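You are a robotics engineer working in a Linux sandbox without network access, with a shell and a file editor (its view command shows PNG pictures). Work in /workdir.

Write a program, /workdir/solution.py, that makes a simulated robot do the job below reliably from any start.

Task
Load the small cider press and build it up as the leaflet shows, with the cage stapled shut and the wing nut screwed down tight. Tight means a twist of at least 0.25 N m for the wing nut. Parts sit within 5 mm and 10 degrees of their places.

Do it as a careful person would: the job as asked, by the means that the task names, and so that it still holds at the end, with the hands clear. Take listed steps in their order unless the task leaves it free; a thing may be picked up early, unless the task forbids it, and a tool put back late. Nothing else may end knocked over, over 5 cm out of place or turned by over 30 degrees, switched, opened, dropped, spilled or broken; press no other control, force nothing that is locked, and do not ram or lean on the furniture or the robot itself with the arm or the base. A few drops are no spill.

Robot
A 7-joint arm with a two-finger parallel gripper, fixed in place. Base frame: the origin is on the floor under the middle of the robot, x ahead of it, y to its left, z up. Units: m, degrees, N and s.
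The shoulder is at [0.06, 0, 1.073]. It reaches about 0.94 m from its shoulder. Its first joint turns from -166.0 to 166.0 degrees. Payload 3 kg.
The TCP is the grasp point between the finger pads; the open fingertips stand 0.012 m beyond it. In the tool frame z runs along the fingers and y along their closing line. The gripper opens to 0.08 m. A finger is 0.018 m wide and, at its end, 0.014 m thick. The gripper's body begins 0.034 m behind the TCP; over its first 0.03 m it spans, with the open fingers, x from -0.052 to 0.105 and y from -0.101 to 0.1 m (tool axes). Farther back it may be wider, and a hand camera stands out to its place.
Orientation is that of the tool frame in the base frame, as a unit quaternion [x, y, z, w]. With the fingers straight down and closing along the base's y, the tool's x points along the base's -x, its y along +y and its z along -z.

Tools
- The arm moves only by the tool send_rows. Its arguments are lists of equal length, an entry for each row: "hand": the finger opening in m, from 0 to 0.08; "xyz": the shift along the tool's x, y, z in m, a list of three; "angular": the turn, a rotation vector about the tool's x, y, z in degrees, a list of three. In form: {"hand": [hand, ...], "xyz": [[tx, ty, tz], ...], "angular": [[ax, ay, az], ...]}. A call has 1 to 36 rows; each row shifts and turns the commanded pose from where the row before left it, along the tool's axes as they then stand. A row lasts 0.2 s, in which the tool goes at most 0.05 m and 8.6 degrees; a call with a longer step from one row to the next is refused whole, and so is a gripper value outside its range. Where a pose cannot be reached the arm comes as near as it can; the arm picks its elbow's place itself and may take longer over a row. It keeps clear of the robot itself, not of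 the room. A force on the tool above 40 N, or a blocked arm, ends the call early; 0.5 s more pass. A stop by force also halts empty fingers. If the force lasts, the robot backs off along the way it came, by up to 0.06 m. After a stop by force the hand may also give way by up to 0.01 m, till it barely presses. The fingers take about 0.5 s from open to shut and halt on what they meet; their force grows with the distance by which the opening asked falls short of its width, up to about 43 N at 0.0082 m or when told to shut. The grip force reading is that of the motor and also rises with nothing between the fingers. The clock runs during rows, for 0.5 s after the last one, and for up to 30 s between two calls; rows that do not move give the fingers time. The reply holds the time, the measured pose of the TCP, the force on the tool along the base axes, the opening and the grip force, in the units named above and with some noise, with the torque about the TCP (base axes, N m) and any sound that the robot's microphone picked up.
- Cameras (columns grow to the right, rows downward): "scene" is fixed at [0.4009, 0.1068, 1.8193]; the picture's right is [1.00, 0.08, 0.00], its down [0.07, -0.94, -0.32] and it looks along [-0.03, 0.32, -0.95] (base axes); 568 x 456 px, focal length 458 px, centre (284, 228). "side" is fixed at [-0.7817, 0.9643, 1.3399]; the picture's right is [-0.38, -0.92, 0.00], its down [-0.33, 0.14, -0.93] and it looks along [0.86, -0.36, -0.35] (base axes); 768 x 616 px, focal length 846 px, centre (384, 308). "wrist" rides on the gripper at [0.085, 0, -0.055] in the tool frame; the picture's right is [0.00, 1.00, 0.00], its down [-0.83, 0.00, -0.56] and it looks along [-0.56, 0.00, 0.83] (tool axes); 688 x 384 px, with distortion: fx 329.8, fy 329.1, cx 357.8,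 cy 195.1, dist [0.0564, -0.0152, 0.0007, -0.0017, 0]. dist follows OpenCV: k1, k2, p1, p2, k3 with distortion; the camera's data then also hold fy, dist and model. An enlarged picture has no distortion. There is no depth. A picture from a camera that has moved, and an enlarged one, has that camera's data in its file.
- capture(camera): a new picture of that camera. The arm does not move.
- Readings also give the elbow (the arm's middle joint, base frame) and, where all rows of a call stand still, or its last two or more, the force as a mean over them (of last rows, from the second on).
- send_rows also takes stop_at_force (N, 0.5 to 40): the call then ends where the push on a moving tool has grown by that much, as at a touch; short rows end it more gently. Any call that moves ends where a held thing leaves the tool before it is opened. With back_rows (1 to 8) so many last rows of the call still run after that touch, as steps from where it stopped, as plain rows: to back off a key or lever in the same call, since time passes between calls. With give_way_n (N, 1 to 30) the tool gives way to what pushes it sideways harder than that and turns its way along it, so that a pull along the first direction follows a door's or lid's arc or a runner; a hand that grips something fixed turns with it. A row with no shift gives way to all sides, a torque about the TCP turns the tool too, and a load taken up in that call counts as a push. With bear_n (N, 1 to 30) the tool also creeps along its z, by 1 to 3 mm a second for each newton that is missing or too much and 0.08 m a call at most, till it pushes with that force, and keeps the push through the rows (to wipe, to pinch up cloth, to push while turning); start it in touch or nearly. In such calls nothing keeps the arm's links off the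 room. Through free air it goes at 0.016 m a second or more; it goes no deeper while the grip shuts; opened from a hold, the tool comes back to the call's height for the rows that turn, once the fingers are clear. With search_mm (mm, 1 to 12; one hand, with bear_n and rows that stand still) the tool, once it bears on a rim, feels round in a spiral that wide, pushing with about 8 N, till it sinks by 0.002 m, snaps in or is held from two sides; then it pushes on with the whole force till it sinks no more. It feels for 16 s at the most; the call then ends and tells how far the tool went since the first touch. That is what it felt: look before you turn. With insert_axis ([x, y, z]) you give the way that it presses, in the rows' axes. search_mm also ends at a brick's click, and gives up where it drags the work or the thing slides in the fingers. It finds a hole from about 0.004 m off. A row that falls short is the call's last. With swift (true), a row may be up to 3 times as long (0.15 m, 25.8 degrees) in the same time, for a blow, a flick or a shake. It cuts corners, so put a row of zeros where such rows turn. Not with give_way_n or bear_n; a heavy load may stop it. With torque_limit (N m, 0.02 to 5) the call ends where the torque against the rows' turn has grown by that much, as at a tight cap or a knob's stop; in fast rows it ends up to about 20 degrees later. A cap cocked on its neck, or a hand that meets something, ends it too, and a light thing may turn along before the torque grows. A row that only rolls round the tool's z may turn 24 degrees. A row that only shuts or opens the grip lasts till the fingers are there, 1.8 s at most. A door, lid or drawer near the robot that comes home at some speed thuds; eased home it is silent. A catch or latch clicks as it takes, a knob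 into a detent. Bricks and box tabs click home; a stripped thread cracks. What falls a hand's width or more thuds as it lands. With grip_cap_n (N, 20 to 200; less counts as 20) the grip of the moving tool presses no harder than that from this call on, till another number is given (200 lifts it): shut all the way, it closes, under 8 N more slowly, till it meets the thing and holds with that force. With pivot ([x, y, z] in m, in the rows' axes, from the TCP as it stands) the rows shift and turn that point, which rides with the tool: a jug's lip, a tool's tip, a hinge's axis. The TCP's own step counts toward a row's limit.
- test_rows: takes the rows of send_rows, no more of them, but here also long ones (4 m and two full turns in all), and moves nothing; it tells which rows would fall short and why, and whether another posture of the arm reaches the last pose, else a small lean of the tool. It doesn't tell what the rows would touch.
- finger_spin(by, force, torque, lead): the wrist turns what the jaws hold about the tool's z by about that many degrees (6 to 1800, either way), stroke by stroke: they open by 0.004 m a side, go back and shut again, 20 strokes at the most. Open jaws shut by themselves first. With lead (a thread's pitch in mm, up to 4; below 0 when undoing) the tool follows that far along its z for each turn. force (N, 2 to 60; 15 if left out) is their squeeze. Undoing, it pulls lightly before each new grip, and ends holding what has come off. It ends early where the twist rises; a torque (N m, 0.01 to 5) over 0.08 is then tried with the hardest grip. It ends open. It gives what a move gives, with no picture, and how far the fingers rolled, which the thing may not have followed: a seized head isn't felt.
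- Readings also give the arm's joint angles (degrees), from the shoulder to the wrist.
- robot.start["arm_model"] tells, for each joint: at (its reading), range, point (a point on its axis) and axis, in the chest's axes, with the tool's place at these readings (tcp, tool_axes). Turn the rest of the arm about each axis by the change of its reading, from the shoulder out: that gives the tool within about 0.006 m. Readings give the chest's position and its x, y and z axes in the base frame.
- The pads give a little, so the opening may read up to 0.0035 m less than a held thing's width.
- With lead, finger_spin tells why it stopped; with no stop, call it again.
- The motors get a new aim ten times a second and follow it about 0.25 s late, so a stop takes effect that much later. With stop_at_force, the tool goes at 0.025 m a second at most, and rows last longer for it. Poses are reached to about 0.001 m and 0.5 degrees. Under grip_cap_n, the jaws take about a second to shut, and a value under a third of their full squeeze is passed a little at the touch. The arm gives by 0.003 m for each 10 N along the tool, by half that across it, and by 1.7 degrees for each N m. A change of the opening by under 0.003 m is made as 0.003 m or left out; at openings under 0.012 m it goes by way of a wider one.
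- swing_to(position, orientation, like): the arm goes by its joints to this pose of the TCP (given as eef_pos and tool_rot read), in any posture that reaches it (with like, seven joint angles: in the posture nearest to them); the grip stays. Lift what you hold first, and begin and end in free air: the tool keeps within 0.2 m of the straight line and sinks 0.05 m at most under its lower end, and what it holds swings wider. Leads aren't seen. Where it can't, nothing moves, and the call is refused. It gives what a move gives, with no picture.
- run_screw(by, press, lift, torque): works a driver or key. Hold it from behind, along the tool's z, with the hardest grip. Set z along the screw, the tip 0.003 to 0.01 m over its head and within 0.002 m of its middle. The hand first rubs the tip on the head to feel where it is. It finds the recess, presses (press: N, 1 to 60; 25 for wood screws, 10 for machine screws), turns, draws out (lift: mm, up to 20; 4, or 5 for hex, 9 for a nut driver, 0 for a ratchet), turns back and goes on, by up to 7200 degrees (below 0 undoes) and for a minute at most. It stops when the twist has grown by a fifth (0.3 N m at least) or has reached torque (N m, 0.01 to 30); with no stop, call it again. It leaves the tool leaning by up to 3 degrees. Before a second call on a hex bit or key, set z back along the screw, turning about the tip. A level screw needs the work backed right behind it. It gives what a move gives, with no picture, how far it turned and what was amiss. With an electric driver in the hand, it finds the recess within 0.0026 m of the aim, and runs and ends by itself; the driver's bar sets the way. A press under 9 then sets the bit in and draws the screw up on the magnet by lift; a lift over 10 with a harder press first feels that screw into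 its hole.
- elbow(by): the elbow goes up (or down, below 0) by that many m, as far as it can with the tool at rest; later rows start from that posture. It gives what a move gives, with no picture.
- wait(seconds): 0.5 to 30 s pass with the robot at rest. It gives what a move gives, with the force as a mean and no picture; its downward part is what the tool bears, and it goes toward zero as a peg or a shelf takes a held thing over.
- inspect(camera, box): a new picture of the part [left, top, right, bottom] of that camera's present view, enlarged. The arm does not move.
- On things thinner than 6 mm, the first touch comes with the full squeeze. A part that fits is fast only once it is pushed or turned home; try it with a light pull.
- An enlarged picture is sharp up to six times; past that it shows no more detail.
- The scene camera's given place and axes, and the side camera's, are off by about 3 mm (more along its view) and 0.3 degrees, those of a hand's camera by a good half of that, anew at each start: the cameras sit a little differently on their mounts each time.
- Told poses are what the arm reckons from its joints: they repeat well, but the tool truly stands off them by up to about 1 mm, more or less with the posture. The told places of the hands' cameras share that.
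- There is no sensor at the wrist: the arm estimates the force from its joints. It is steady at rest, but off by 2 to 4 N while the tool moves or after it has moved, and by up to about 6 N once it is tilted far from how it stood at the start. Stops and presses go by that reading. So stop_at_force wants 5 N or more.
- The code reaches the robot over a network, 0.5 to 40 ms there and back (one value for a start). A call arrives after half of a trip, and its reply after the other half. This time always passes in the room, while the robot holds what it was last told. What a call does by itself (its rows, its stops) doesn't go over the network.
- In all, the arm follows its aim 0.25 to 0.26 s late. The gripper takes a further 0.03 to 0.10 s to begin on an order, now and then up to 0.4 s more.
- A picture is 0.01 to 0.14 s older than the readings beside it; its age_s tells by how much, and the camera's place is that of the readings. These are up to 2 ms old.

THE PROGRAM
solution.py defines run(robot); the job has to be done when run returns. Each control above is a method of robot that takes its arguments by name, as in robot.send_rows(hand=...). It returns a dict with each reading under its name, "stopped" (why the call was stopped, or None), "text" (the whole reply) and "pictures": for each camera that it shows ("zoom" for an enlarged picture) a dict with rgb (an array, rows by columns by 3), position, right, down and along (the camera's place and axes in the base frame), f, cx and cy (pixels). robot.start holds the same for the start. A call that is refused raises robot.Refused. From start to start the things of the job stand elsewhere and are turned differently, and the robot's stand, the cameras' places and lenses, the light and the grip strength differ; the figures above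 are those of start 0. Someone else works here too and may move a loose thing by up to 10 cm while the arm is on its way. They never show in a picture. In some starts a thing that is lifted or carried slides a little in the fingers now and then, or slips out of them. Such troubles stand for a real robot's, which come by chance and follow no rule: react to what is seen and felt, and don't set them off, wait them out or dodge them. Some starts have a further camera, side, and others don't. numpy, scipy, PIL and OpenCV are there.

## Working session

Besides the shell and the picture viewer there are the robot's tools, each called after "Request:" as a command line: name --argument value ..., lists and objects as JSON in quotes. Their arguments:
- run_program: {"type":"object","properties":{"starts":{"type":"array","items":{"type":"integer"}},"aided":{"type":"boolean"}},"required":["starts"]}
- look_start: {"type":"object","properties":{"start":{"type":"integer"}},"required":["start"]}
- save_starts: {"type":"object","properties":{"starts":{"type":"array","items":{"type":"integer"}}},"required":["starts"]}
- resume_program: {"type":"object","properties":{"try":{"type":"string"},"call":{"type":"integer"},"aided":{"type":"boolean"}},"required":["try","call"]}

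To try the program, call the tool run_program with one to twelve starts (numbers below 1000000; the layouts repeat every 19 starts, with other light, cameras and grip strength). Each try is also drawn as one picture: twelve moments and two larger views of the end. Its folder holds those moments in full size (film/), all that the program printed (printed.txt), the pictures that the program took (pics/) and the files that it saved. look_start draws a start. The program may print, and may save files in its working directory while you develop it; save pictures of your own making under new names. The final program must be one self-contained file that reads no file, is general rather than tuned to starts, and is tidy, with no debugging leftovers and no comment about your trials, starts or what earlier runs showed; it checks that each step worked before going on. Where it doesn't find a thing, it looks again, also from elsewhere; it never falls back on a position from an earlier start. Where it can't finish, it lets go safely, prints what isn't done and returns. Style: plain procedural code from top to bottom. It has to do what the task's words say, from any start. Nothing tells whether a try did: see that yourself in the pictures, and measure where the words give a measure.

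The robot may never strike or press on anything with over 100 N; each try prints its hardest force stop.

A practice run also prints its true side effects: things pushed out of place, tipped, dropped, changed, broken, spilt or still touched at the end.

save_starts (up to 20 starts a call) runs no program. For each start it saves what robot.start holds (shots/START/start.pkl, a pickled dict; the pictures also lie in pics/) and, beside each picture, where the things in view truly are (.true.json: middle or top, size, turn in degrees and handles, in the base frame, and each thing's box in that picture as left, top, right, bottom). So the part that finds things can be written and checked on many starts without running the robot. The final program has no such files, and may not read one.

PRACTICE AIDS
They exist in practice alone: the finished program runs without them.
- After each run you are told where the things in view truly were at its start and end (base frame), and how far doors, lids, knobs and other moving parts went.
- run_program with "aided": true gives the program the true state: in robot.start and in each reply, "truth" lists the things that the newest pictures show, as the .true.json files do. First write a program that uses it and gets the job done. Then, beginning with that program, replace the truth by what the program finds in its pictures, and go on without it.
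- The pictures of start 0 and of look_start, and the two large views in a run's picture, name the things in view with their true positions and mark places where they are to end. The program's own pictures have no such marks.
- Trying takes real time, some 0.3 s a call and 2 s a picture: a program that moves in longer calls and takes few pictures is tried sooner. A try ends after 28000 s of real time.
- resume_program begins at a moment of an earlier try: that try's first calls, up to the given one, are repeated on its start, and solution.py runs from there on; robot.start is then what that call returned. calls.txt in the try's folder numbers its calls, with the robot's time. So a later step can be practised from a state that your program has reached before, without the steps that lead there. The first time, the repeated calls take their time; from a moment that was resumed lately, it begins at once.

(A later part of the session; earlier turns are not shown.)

```bash
cd /workdir && ls && ls runs/035* && wc -l src/*.py
```

```text
__pycache__
a.png
b.png
c.png
dev
dump.py
dump2.py
dump3.py
ex_lib.py
lg.sh
m0.png
m1.png
mk.sh
mont.py
pics
rs.py
runs
sh.py
shots
solution.py
src
src_old1
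src_old2
start0
tri.py
runs/035_start32:
calls.txt
film
film.png
log.txt
pics
printed.txt
solution.py
v001.pkl
v002.pkl
v003.pkl
v004.pkl
v005.pkl
v006.pkl
v007.pkl
v008.pkl
v009.pkl
v010.pkl
v011.pkl
v012.pkl
v013.pkl
v014.pkl
v015.pkl
v016.pkl
v017.pkl
v018.pkl
v019.pkl
v020.pkl
v021.pkl
v022.pkl
v023.pkl
v024.pkl
v025.pkl
v026.pkl
v027.pkl
v028.pkl
v029.pkl
v030.pkl
v031.pkl
v032.pkl
v033.pkl
v034.pkl
v035.pkl
v036.pkl
v037.pkl
v038.pkl
v039.pkl
v040.pkl
v041.pkl
v042.pkl
v043.pkl
v044.pkl
v045.pkl
v046.pkl
v047.pkl
v048.pkl
v049.pkl
v050.pkl
v051.pkl
v052.pkl
v053.pkl
v054.pkl
v055.pkl
v056.pkl
v057.pkl
v058.pkl
v059.pkl
v060.pkl
v061.pkl
v062.pkl
v063.pkl
v064.pkl
v065.pkl
v066.pkl
v067.pkl
v068.pkl
v069.pkl
v070.pkl
v071.pkl
v072.pkl
v073.pkl
v074.pkl
v075.pkl
v076.pkl
v077.pkl
w020.pkl
w042.pkl
w061.pkl
w083.pkl
w110.pkl
w131.pkl
w152.pkl
w172.pkl
w193.pkl
w215.pkl
w238.pkl
w258.pkl
w277.pkl

runs/035_start39:
calls.txt
fail277.pkl
film
film.png
log.txt
pics
printed.txt
solution.py
v001.pkl
v002.pkl
v003.pkl
v004.pkl
v005.pkl
v006.pkl
v007.pkl
v008.pkl
v009.pkl
v010.pkl
v011.pkl
v012.pkl
v013.pkl
v014.pkl
v015.pkl
v016.pkl
v017.pkl
v018.pkl
v019.pkl
v020.pkl
v021.pkl
v022.pkl
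v023.pkl
v024.pkl
v025.pkl
v026.pkl
v027.pkl
v028.pkl
v029.pkl
v030.pkl
v031.pkl
v032.pkl
v033.pkl
v034.pkl
v035.pkl
v036.pkl
v037.pkl
v038.pkl
v039.pkl
v040.pkl
v041.pkl
v042.pkl
v043.pkl
v044.pkl
v045.pkl
v046.pkl
v047.pkl
v048.pkl
v049.pkl
v050.pkl
v051.pkl
v052.pkl
v053.pkl
v054.pkl
v055.pkl
v056.pkl
v057.pkl
v058.pkl
v059.pkl
v060.pkl
v061.pkl
v062.pkl
v063.pkl
v064.pkl
v065.pkl
v066.pkl
v067.pkl
v068.pkl
v069.pkl
v070.pkl
v071.pkl
v072.pkl
v073.pkl
v074.pkl
v075.pkl
v076.pkl
v077.pkl
v078.pkl
v079.pkl
v080.pkl
v081.pkl
w031.pkl
w053.pkl
w072.pkl
w094.pkl
w118.pkl
w138.pkl
w158.pkl
w180.pkl
w202.pkl
w222.pkl
w243.pkl
w265.pkl
w278.pkl
w281.pkl
w298.pkl

runs/035_start42:
calls.txt
film
film.png
log.txt
pics
printed.txt
solution.py
v001.pkl
v002.pkl
v003.pkl
v004.pkl
v005.pkl
v006.pkl
v007.pkl
v008.pkl
v009.pkl
v010.pkl
v011.pkl
v012.pkl
v013.pkl
v014.pkl
v015.pkl
v016.pkl
v017.pkl
v018.pkl
v019.pkl
v020.pkl
v021.pkl
v022.pkl
v023.pkl
v024.pkl
v025.pkl
v026.pkl
v027.pkl
v028.pkl
v029.pkl
v030.pkl
v031.pkl
v032.pkl
v033.pkl
v034.pkl
v035.pkl
v036.pkl
v037.pkl
v038.pkl
v039.pkl
v040.pkl
v041.pkl
v042.pkl
v043.pkl
v044.pkl
v045.pkl
v046.pkl
v047.pkl
v048.pkl
v049.pkl
v050.pkl
v051.pkl
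v052.pkl
v053.pkl
v054.pkl
v055.pkl
v056.pkl
v057.pkl
v058.pkl
v059.pkl
v060.pkl
v061.pkl
v062.pkl
v063.pkl
v064.pkl
v065.pkl
v066.pkl
v067.pkl
v068.pkl
v069.pkl
v070.pkl
v071.pkl
v072.pkl
v073.pkl
v074.pkl
v075.pkl
v076.pkl
v077.pkl
w029.pkl
w049.pkl
w068.pkl
w086.pkl
w111.pkl
w131.pkl
w154.pkl
w177.pkl
w189.pkl
w196.pkl
w206.pkl
w213.pkl
w223.pkl
w230.pkl
w240.pkl
w247.pkl
w257.pkl
w264.pkl
w274.pkl
w281.pkl
w291.pkl
w298.pkl
w308.pkl
w315.pkl
w325.pkl
w332.pkl
w342.pkl
w349.pkl
w359.pkl
w366.pkl
w376.pkl
w383.pkl

runs/035_start46:
calls.txt
film
film.png
log.txt
pics
printed.txt
solution.py
v001.pkl
v002.pkl
v003.pkl
v004.pkl
v005.pkl
v006.pkl
v007.pkl
v008.pkl
v009.pkl
v010.pkl
v011.pkl
v012.pkl
v013.pkl
v014.pkl
v015.pkl
v016.pkl
v017.pkl
v018.pkl
v019.pkl
v020.pkl
v021.pkl
v022.pkl
v023.pkl
v024.pkl
v025.pkl
v026.pkl
v027.pkl
v028.pkl
v029.pkl
v030.pkl
v031.pkl
v032.pkl
v033.pkl
v034.pkl
v035.pkl
v036.pkl
v037.pkl
v038.pkl
v039.pkl
v040.pkl
v041.pkl
v042.pkl
v043.pkl
v044.pkl
v045.pkl
v046.pkl
v047.pkl
v048.pkl
v049.pkl
v050.pkl
v051.pkl
v052.pkl
v053.pkl
v054.pkl
v055.pkl
v056.pkl
v057.pkl
v058.pkl
v059.pkl
v060.pkl
v061.pkl
v062.pkl
v063.pkl
v064.pkl
v065.pkl
v066.pkl
v067.pkl
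v068.pkl
v069.pkl
v070.pkl
v071.pkl
v072.pkl
v073.pkl
v074.pkl
v075.pkl
v076.pkl
v077.pkl
v078.pkl
v079.pkl
v080.pkl
v081.pkl
v082.pkl
v083.pkl
v084.pkl
v085.pkl
v086.pkl
v087.pkl
v088.pkl
v089.pkl
v090.pkl
v091.pkl
v092.pkl
v093.pkl
w022.pkl
w043.pkl
w064.pkl
w084.pkl
w106.pkl
w126.pkl
w150.pkl
w172.pkl
w193.pkl
w213.pkl
w240.pkl
w259.pkl
w280.pkl
w302.pkl
w321.pkl
w343.pkl

runs/035_start49:
calls.txt
fail264.pkl
film
film.png
log.txt
pics
printed.txt
solution.py
v001.pkl
v002.pkl
v003.pkl
v004.pkl
v005.pkl
v006.pkl
v007.pkl
v008.pkl
v009.pkl
v010.pkl
v011.pkl
v012.pkl
v013.pkl
v014.pkl
v015.pkl
v016.pkl
v017.pkl
v018.pkl
v019.pkl
v020.pkl
v021.pkl
v022.pkl
v023.pkl
v024.pkl
v025.pkl
v026.pkl
v027.pkl
v028.pkl
v029.pkl
v030.pkl
v031.pkl
v032.pkl
v033.pkl
v034.pkl
v035.pkl
v036.pkl
v037.pkl
v038.pkl
v039.pkl
v040.pkl
v041.pkl
v042.pkl
v043.pkl
v044.pkl
v045.pkl
v046.pkl
v047.pkl
v048.pkl
v049.pkl
v050.pkl
v051.pkl
v052.pkl
v053.pkl
v054.pkl
v055.pkl
v056.pkl
v057.pkl
v058.pkl
v059.pkl
v060.pkl
v061.pkl
v062.pkl
v063.pkl
v064.pkl
v065.pkl
v066.pkl
v067.pkl
v068.pkl
v069.pkl
v070.pkl
v071.pkl
v072.pkl
v073.pkl
v074.pkl
v075.pkl
v076.pkl
v077.pkl
v078.pkl
v079.pkl
v080.pkl
v081.pkl
v082.pkl
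v083.pkl
v084.pkl
v085.pkl
v086.pkl
v087.pkl
v088.pkl
v089.pkl
v090.pkl
v091.pkl
v092.pkl
w032.pkl
w055.pkl
w076.pkl
w098.pkl
w121.pkl
w145.pkl
w166.pkl
w190.pkl
w210.pkl
w231.pkl
w252.pkl
w265.pkl
w268.pkl
w289.pkl
w312.pkl
w332.pkl
w354.pkl

runs/035_start50:
calls.txt
film
film.png
log.txt
pics
printed.txt
solution.py
v001.pkl
v002.pkl
v003.pkl
v004.pkl
v005.pkl
v006.pkl
v007.pkl
v008.pkl
v009.pkl
v010.pkl
v011.pkl
v012.pkl
v013.pkl
v014.pkl
v015.pkl
v016.pkl
v017.pkl
v018.pkl
v019.pkl
v020.pkl
v021.pkl
v022.pkl
v023.pkl
v024.pkl
v025.pkl
v026.pkl
v027.pkl
v028.pkl
v029.pkl
v030.pkl
v031.pkl
v032.pkl
v033.pkl
v034.pkl
v035.pkl
v036.pkl
v037.pkl
v038.pkl
v039.pkl
v040.pkl
v041.pkl
v042.pkl
v043.pkl
v044.pkl
v045.pkl
v046.pkl
v047.pkl
v048.pkl
v049.pkl
v050.pkl
v051.pkl
v052.pkl
v053.pkl
v054.pkl
v055.pkl
v056.pkl
v057.pkl
v058.pkl
v059.pkl
v060.pkl
v061.pkl
v062.pkl
v063.pkl
v064.pkl
v065.pkl
v066.pkl
v067.pkl
v068.pkl
v069.pkl
v070.pkl
v071.pkl
v072.pkl
v073.pkl
v074.pkl
v075.pkl
v076.pkl
v077.pkl
v078.pkl
v079.pkl
v080.pkl
v081.pkl
v082.pkl
v083.pkl
v084.pkl
v085.pkl
v086.pkl
v087.pkl
v088.pkl
v089.pkl
v090.pkl
v091.pkl
v092.pkl
v093.pkl
v094.pkl
v095.pkl
v096.pkl
v097.pkl
v098.pkl
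v099.pkl
v100.pkl
v101.pkl
v102.pkl
v103.pkl
v104.pkl
v105.pkl
v106.pkl
w029.pkl
w038.pkl
w059.pkl
w080.pkl
w101.pkl
w134.pkl
w156.pkl
w176.pkl
w197.pkl
w217.pkl
w236.pkl
w253.pkl
w273.pkl
w292.pkl
w311.pkl
w329.pkl
w349.pkl
w368.pkl
w387.pkl
w406.pkl
w427.pkl

runs/035_start53:
calls.txt
fail085.pkl
film
film.png
log.txt
pics
printed.txt
solution.py
v001.pkl
v002.pkl
v003.pkl
v004.pkl
v005.pkl
v006.pkl
v007.pkl
v008.pkl
v009.pkl
v010.pkl
v011.pkl
v012.pkl
v013.pkl
v014.pkl
v015.pkl
v016.pkl
v017.pkl
v018.pkl
v019.pkl
v020.pkl
v021.pkl
v022.pkl
w030.pkl
w036.pkl
w057.pkl
w070.pkl
w074.pkl
w087.pkl
w093.pkl
w096.pkl
w099.pkl

runs/035_start54:
calls.txt
film
film.png
log.txt
pics
printed.txt
solution.py
v001.pkl
v002.pkl
v003.pkl
v004.pkl
v005.pkl
v006.pkl
v007.pkl
v008.pkl
v009.pkl
v010.pkl
v011.pkl
v012.pkl
v013.pkl
v014.pkl
v015.pkl
v016.pkl
v017.pkl
v018.pkl
v019.pkl
v020.pkl
v021.pkl
v022.pkl
v023.pkl
v024.pkl
v025.pkl
v026.pkl
v027.pkl
v028.pkl
v029.pkl
v030.pkl
v031.pkl
v032.pkl
v033.pkl
v034.pkl
v035.pkl
v036.pkl
v037.pkl
v038.pkl
v039.pkl
v040.pkl
v041.pkl
v042.pkl
v043.pkl
v044.pkl
v045.pkl
v046.pkl
v047.pkl
v048.pkl
v049.pkl
v050.pkl
v051.pkl
v052.pkl
v053.pkl
v054.pkl
v055.pkl
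v056.pkl
v057.pkl
v058.pkl
v059.pkl
v060.pkl
v061.pkl
v062.pkl
v063.pkl
v064.pkl
v065.pkl
v066.pkl
v067.pkl
v068.pkl
v069.pkl
v070.pkl
v071.pkl
v072.pkl
v073.pkl
v074.pkl
v075.pkl
v076.pkl
v077.pkl
v078.pkl
v079.pkl
v080.pkl
v081.pkl
v082.pkl
v083.pkl
v084.pkl
v085.pkl
v086.pkl
v087.pkl
v088.pkl
v089.pkl
v090.pkl
v091.pkl
v092.pkl
v093.pkl
v094.pkl
v095.pkl
v096.pkl
v097.pkl
v098.pkl
v099.pkl
v100.pkl
v101.pkl
v102.pkl
v103.pkl
v104.pkl
w028.pkl
w047.pkl
w066.pkl
w086.pkl
w118.pkl
w138.pkl
w159.pkl
w179.pkl
w202.pkl
w221.pkl
w239.pkl
w257.pkl
w276.pkl
w296.pkl
w315.pkl
w334.pkl
w352.pkl
w369.pkl
w390.pkl
w408.pkl

runs/035_start55:
calls.txt
fail292.pkl
fail311.pkl
film
film.png
log.txt
pics
printed.txt
solution.py
v001.pkl
v002.pkl
v003.pkl
v004.pkl
v005.pkl
v006.pkl
v007.pkl
v008.pkl
v009.pkl
v010.pkl
v011.pkl
v012.pkl
v013.pkl
v014.pkl
v015.pkl
v016.pkl
v017.pkl
v018.pkl
v019.pkl
v020.pkl
v021.pkl
v022.pkl
v023.pkl
v024.pkl
v025.pkl
v026.pkl
v027.pkl
v028.pkl
v029.pkl
v030.pkl
v031.pkl
v032.pkl
v033.pkl
v034.pkl
v035.pkl
v036.pkl
v037.pkl
v038.pkl
v039.pkl
v040.pkl
v041.pkl
v042.pkl
v043.pkl
v044.pkl
v045.pkl
v046.pkl
v047.pkl
v048.pkl
v049.pkl
v050.pkl
v051.pkl
v052.pkl
v053.pkl
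v054.pkl
v055.pkl
v056.pkl
v057.pkl
v058.pkl
v059.pkl
v060.pkl
v061.pkl
v062.pkl
v063.pkl
v064.pkl
v065.pkl
v066.pkl
v067.pkl
v068.pkl
v069.pkl
v070.pkl
v071.pkl
w031.pkl
w052.pkl
w073.pkl
w104.pkl
w126.pkl
w147.pkl
w168.pkl
w192.pkl
w215.pkl
w234.pkl
w256.pkl
w278.pkl
w293.pkl
w299.pkl
w312.pkl
w315.pkl
w318.pkl
w321.pkl

runs/035_start56:
calls.txt
film
film.png
log.txt
pics
printed.txt
solution.py
v001.pkl
v002.pkl
v003.pkl
v004.pkl
v005.pkl
v006.pkl
v007.pkl
v008.pkl
v009.pkl
v010.pkl
v011.pkl
v012.pkl
v013.pkl
v014.pkl
v015.pkl
v016.pkl
v017.pkl
v018.pkl
v019.pkl
v020.pkl
v021.pkl
v022.pkl
v023.pkl
v024.pkl
v025.pkl
v026.pkl
v027.pkl
v028.pkl
v029.pkl
v030.pkl
v031.pkl
v032.pkl
v033.pkl
v034.pkl
v035.pkl
v036.pkl
v037.pkl
v038.pkl
v039.pkl
v040.pkl
v041.pkl
v042.pkl
v043.pkl
v044.pkl
v045.pkl
v046.pkl
v047.pkl
v048.pkl
v049.pkl
v050.pkl
v051.pkl
v052.pkl
v053.pkl
v054.pkl
v055.pkl
v056.pkl
v057.pkl
v058.pkl
v059.pkl
v060.pkl
v061.pkl
v062.pkl
v063.pkl
v064.pkl
v065.pkl
v066.pkl
v067.pkl
v068.pkl
v069.pkl
v070.pkl
v071.pkl
v072.pkl
v073.pkl
v074.pkl
v075.pkl
v076.pkl
v077.pkl
v078.pkl
v079.pkl
v080.pkl
v081.pkl
v082.pkl
v083.pkl
w031.pkl
w051.pkl
w076.pkl
w097.pkl
w121.pkl
w140.pkl
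w161.pkl
w180.pkl
w199.pkl
w220.pkl
w241.pkl
w264.pkl
w286.pkl
w292.pkl
w312.pkl
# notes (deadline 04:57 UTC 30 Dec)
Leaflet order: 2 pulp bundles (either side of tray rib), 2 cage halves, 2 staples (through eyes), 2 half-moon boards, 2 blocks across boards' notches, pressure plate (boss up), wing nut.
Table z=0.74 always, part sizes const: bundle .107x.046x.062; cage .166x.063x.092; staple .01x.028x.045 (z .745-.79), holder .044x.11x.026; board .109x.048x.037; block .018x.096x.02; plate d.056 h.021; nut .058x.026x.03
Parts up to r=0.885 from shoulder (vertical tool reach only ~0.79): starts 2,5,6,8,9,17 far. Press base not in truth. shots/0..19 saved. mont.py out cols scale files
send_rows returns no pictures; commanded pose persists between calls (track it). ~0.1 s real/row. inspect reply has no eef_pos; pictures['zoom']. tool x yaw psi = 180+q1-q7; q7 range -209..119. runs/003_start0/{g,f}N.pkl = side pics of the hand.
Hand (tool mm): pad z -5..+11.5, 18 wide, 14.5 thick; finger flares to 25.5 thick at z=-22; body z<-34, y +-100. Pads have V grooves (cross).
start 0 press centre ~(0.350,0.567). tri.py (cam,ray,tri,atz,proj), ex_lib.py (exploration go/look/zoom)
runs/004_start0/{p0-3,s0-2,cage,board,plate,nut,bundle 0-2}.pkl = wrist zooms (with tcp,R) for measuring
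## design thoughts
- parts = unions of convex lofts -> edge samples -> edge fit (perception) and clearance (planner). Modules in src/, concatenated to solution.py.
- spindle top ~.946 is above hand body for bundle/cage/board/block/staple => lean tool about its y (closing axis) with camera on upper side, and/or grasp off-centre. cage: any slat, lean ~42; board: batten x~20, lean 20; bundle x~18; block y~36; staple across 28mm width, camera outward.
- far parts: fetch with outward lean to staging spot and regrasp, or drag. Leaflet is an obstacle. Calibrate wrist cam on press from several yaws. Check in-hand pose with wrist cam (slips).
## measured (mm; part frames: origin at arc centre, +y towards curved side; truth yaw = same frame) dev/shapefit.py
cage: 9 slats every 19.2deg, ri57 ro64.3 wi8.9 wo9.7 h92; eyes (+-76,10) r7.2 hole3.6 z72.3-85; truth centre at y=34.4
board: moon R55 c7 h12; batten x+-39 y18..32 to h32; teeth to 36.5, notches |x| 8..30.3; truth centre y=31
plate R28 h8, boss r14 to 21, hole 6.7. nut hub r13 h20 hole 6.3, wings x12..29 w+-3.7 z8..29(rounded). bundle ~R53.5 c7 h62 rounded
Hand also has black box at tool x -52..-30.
press (frame: rib along x, spout at -y; start0 = (353.2,566.1) yaw -45.1): R86 Ri82.3 rim top 52, floor ~40, bottom 36; spindle r6 top ~201 (tip r4, chamfer 4); rib w6.4 r8..52.5, thin rib w2.3 to 72; lugs at 45deg r67.5-76.6 +-6 (sloped tops); spout +-9 to y=-106
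stack (above table): bundle top 102, cage top 132, eyes 112-125, staple head 125-149, board plate 114, notch floor 134, block top 154, plate top 175, nut 175-205
bundle design R54 c8. staple: head 10x28x24, legs r2.4 at y+-10, 21 long pointed; grip width reads 0.028
leaflet: bottom edge 418 long, top 135 back, 270 high; yaw differs from press by some degrees
hand tool mm: body x+-18 z-34..-102 (hull maybe +-31 at -93); box x-52..-30 y+-16 z-81..-45; camera cube centre(92,0,-66) lowest(95,-49); link7 r44 z<-110, knob towards (+x,-y)
plan: cage approaches sideways low (bottom 14 above floor), overshoot 2mm inward to push bundle in. Board play +-1.5, block +-2. carry low, straight over the table.
src/a_head,b_shapes written; dev/load.py execs src/* and gives truth(s), start(s), from_truth
   19 src/a_head.py
  249 src/b_shapes.py
  356 src/c_arm.py
  209 src/d_vision.py
  180 src/e_find.py
  333 src/f_plan.py
  205 src/g_look.py
  251 src/h_handle.py
   93 src/i_run.py
 1895 total
```

```bash
cd /workdir && cat lg.sh rs.py mk.sh dev/trace.py
```

```text
#!/bin/sh
# lg.sh RUNDIR... : short log
for d in "$@"; do echo "# $d"; grep -v "  \. \| press v\|refit v[0-9]* [a-z]* 0\.[789]\|hold v[0-9]* True.* 0\.[789][0-9]* w\|the force on the tool changed by\|! elbow" /workdir/runs/$d/log.txt | sed 's/ aside \[0. 0. 0.\]//; s/ skew (0, 0)//; s/PRINT //; s/^\[\([0-9]*\) [0-9]*s\]/\1/; s/ t [0-9.]*$//' | cut -c1-${W:-150}; done
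#!/usr/bin/env python3
# rs.py RUN CALL [extra files]: build solution.py that goes on from runs/RUN*/wCALL.pkl
import sys,glob,pickle,base64,zlib,os
w=pickle.load(open(sorted(glob.glob(f'/workdir/runs/{sys.argv[1]}*/w{int(sys.argv[2]):03d}.pkl'),key=len)[0],'rb'))
w['lens']={k:dict(v,rgb=getattr(v['rgb'],'shape',v['rgb'])) for k,v in w['lens'].items()}
open('/tmp/state.py','w').write('_STATE = %r\n_S["n"] = %d\n'%(base64.b64encode(zlib.compress(pickle.dumps(w))),int(sys.argv[2])))
os.system('/workdir/mk.sh /tmp/state.py dev/resume.py '+' '.join(sys.argv[3:]))
#!/bin/sh
# mk.sh [extra dev files]: solution.py = src + trace + extras ; mk.sh final: src only
cd /workdir
if [ "$1" = final ]; then cat src/*.py > solution.py; else cat src/*.py dev/trace.py "$@" > solution.py; fi
python3 -m py_compile solution.py && wc -l solution.py


# ---- development trace (not part of the final program)
import pickle as _pk, time as _tm, os as _os, traceback as _tb
_log = open('log.txt', 'w', buffering=1); _T0 = _tm.time(); _S = dict(n=0, v=0, w=None, depth=0)
np.set_printoptions(precision=2, suppress=True, linewidth=200)
def _L(*a): print(f"[{_S['n']} {_tm.time() - _T0:.0f}s]", *a, file=_log)
_print = print
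def print(*a, **k):
    if 'file' in k: return _print(*a, **k)
    _L('PRINT', *a)
    if a[0] not in ORDER: _print(*a, **k)
def _d(a, b):
    e = inverse(a) @ b; return f"{np.round(e[:3, 3] / MM, 1)} {np.round(rotation_of(e), 1)}"
class _Rob:
    def __init__(s, r): s.r = r; s.start = r.start; s.Refused = r.Refused
    def __getattr__(s, name):
        def f(**k):
            _S['n'] += 1; out = getattr(s.r, name)(**k)
            if name not in ('inspect', 'capture'):
                t = out['text']; extra = [l for l in t.split('\n') if l.split(':')[0] not in ('time_s', 'eef_pos', 'tool_rot', 'force', 'moment', 'grip_width', 'gripper_force', 'joint angles', 'elbow', 'chest position', 'chest axes', 'mean force', "joints allow a turn about the tool's z of")]
                extra = [l.split('; the commanded')[0][:150] for l in extra if not l.startswith(('stops so far', 'hardest press'))]
                if extra: _L('  !', name, {a: b for a, b in k.items() if a not in ('hand', 'xyz', 'angular')}, extra)
                _S['t'] = out.get('time_s')
            return out
        return f
def _state(w): return {k: v for k, v in w.items() if k not in ('robot', 'grasps')}
def _wrap(name, before=None, after=None):
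    g = globals()
    if name not in g: return
    f = g[name]
    def h(*a, **k):
        c = before(*a, **k) if before else None
        r = f(*a, **k)
        if after: after(r, c, *a, **k)
        return r
    g[name] = h
def _keep(r, c, w, *a, **k):
    _S['v'] += 1; r['id'] = _S['v']
    d = {k: v for k, v in r.items() if k not in ('log', 'hand', 'rgb')}; d['width'] = w['width']
    d['things'] = [dict(t) for t in w['things']]; d['held'] = [i for i, t in enumerate(w['things']) if t is w['held']]
    d['png'] = cv2.imencode('.png', r['rgb'])[1]; _pk.dump(d, open(f"v{_S['v']:03d}.pkl", 'wb'))
_wrap('wrist_view', None, _keep); _wrap('scene_view', None, _keep)
_wrap('refit', lambda w, v, t, *a, **k: t['pose'], lambda r, c, w, v, t, *a, **k: _L('refit', 'v%d' % v['id'], t['kind'], round(r, 2), _d(c, t['pose'])))
_wrap('see_hold', lambda w, v: w['held']['in_hand'], lambda r, c, w, v: _L('hold', 'v%d' % v['id'], r, _d(np.eye(4), w['held']['in_hand'] @ inverse(c)), round(edge_support(v, SHAPES[w['held']['kind']], v['tool'] @ w['held']['in_hand']), 2), 'w', w['width']))
_wrap('see_press', lambda w, v, k=None: [(t, t['pose']) for t in w['things'] if t is w['press'] or (t['kind'] == k and t.get('placed'))], lambda r, c, w, v, k=None: _L('press', 'v%d' % v['id'], [_d(p, t['pose']) for t, p in c]))
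_wrap('travel', None, lambda r, c, w, *a, **k: r or _pk.dump((_state(w), a), open(f"fail{_S['n']:03d}.pkl", 'wb')) or _L('travel failed', w['joints'], _d(a[0], w['tool'])))
def _snap(w, tag): _pk.dump(_state(w), open(f"w{_S['n']:03d}.pkl", 'wb')); _L('==', tag, 't', _S.get('t'))
_wrap('pick_up', lambda w, p: _snap(w, f"pick {p['thing']['kind']} {middle_of(p['thing']).round(3).tolist()} at {(p['grasp']['pose'][:3, 3] / MM).round()} lean {p['grasp']['lean']} skew {p['skew']} cost {p['cost']:.1f} aside {p['aside'] / MM}"))
_wrap('send', None, lambda r, c, w, poses, opening=None, **k: _L('  . %d rows' % len(poses), 'err', ((w['tool'] - poses[-1])[:3, 3] / MM).round(1), round(apart(w['tool'], poses[-1])[1], 1), 'z %.1f' % ((w['tool'][2, 3] - BENCH) / MM), 'F', w['force'], 'M', w['moment'], 'w', w['width'], 'q', w['joints'].round().astype(int)))
_wrap('set_elbow', lambda w: (_S['n'], w['joints']), lambda r, c, w: _S['n'] > c[0] and _L('  . elbow', c[1].round().astype(int), w['joints'].round().astype(int), _d(w['aim'], w['tool'])))
_wrap('screw_down', lambda w, *a: _snap(w, 'screw'))
_wrap('see_nut', None, lambda r, c, w, nut: _L('nut gap', round(r / MM, 1), round(yaw_of(nut['pose']))))
_wrap('tighten', None, lambda r, c, w, idle: _L('tighten', r, idle))
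_wrap('look_round', lambda w: _snap(w, 'look round %s' % [t['kind'] for t in w['things'] if t.get('lost')]))
_wrap('find_missing', lambda w, *a: len(w['things']), lambda r, c, w, v, *a: c > 2 and _L('found', 'v%d' % v['id'], [(t['kind'], middle_of(t).round(3).tolist(), round(yaw_of(t['pose'])), t.get('placed')) for t in w['things'][c:]]))
_wrap('put_on_bench', lambda w, spot: _L('== bench', spot[:2, 3]))
_wrap('measure_press', None, lambda r, c, w: _L('survey', [t['kind'][:2] for t in w['things']], 'mount', _d(np.eye(4), w['mount_error']['wrist'])))
_run = run
def run(robot):
    try: _run(_Rob(robot))
    except Exception: _L(_tb.format_exc()); raise
    _L('end', _S.get('t'))
```

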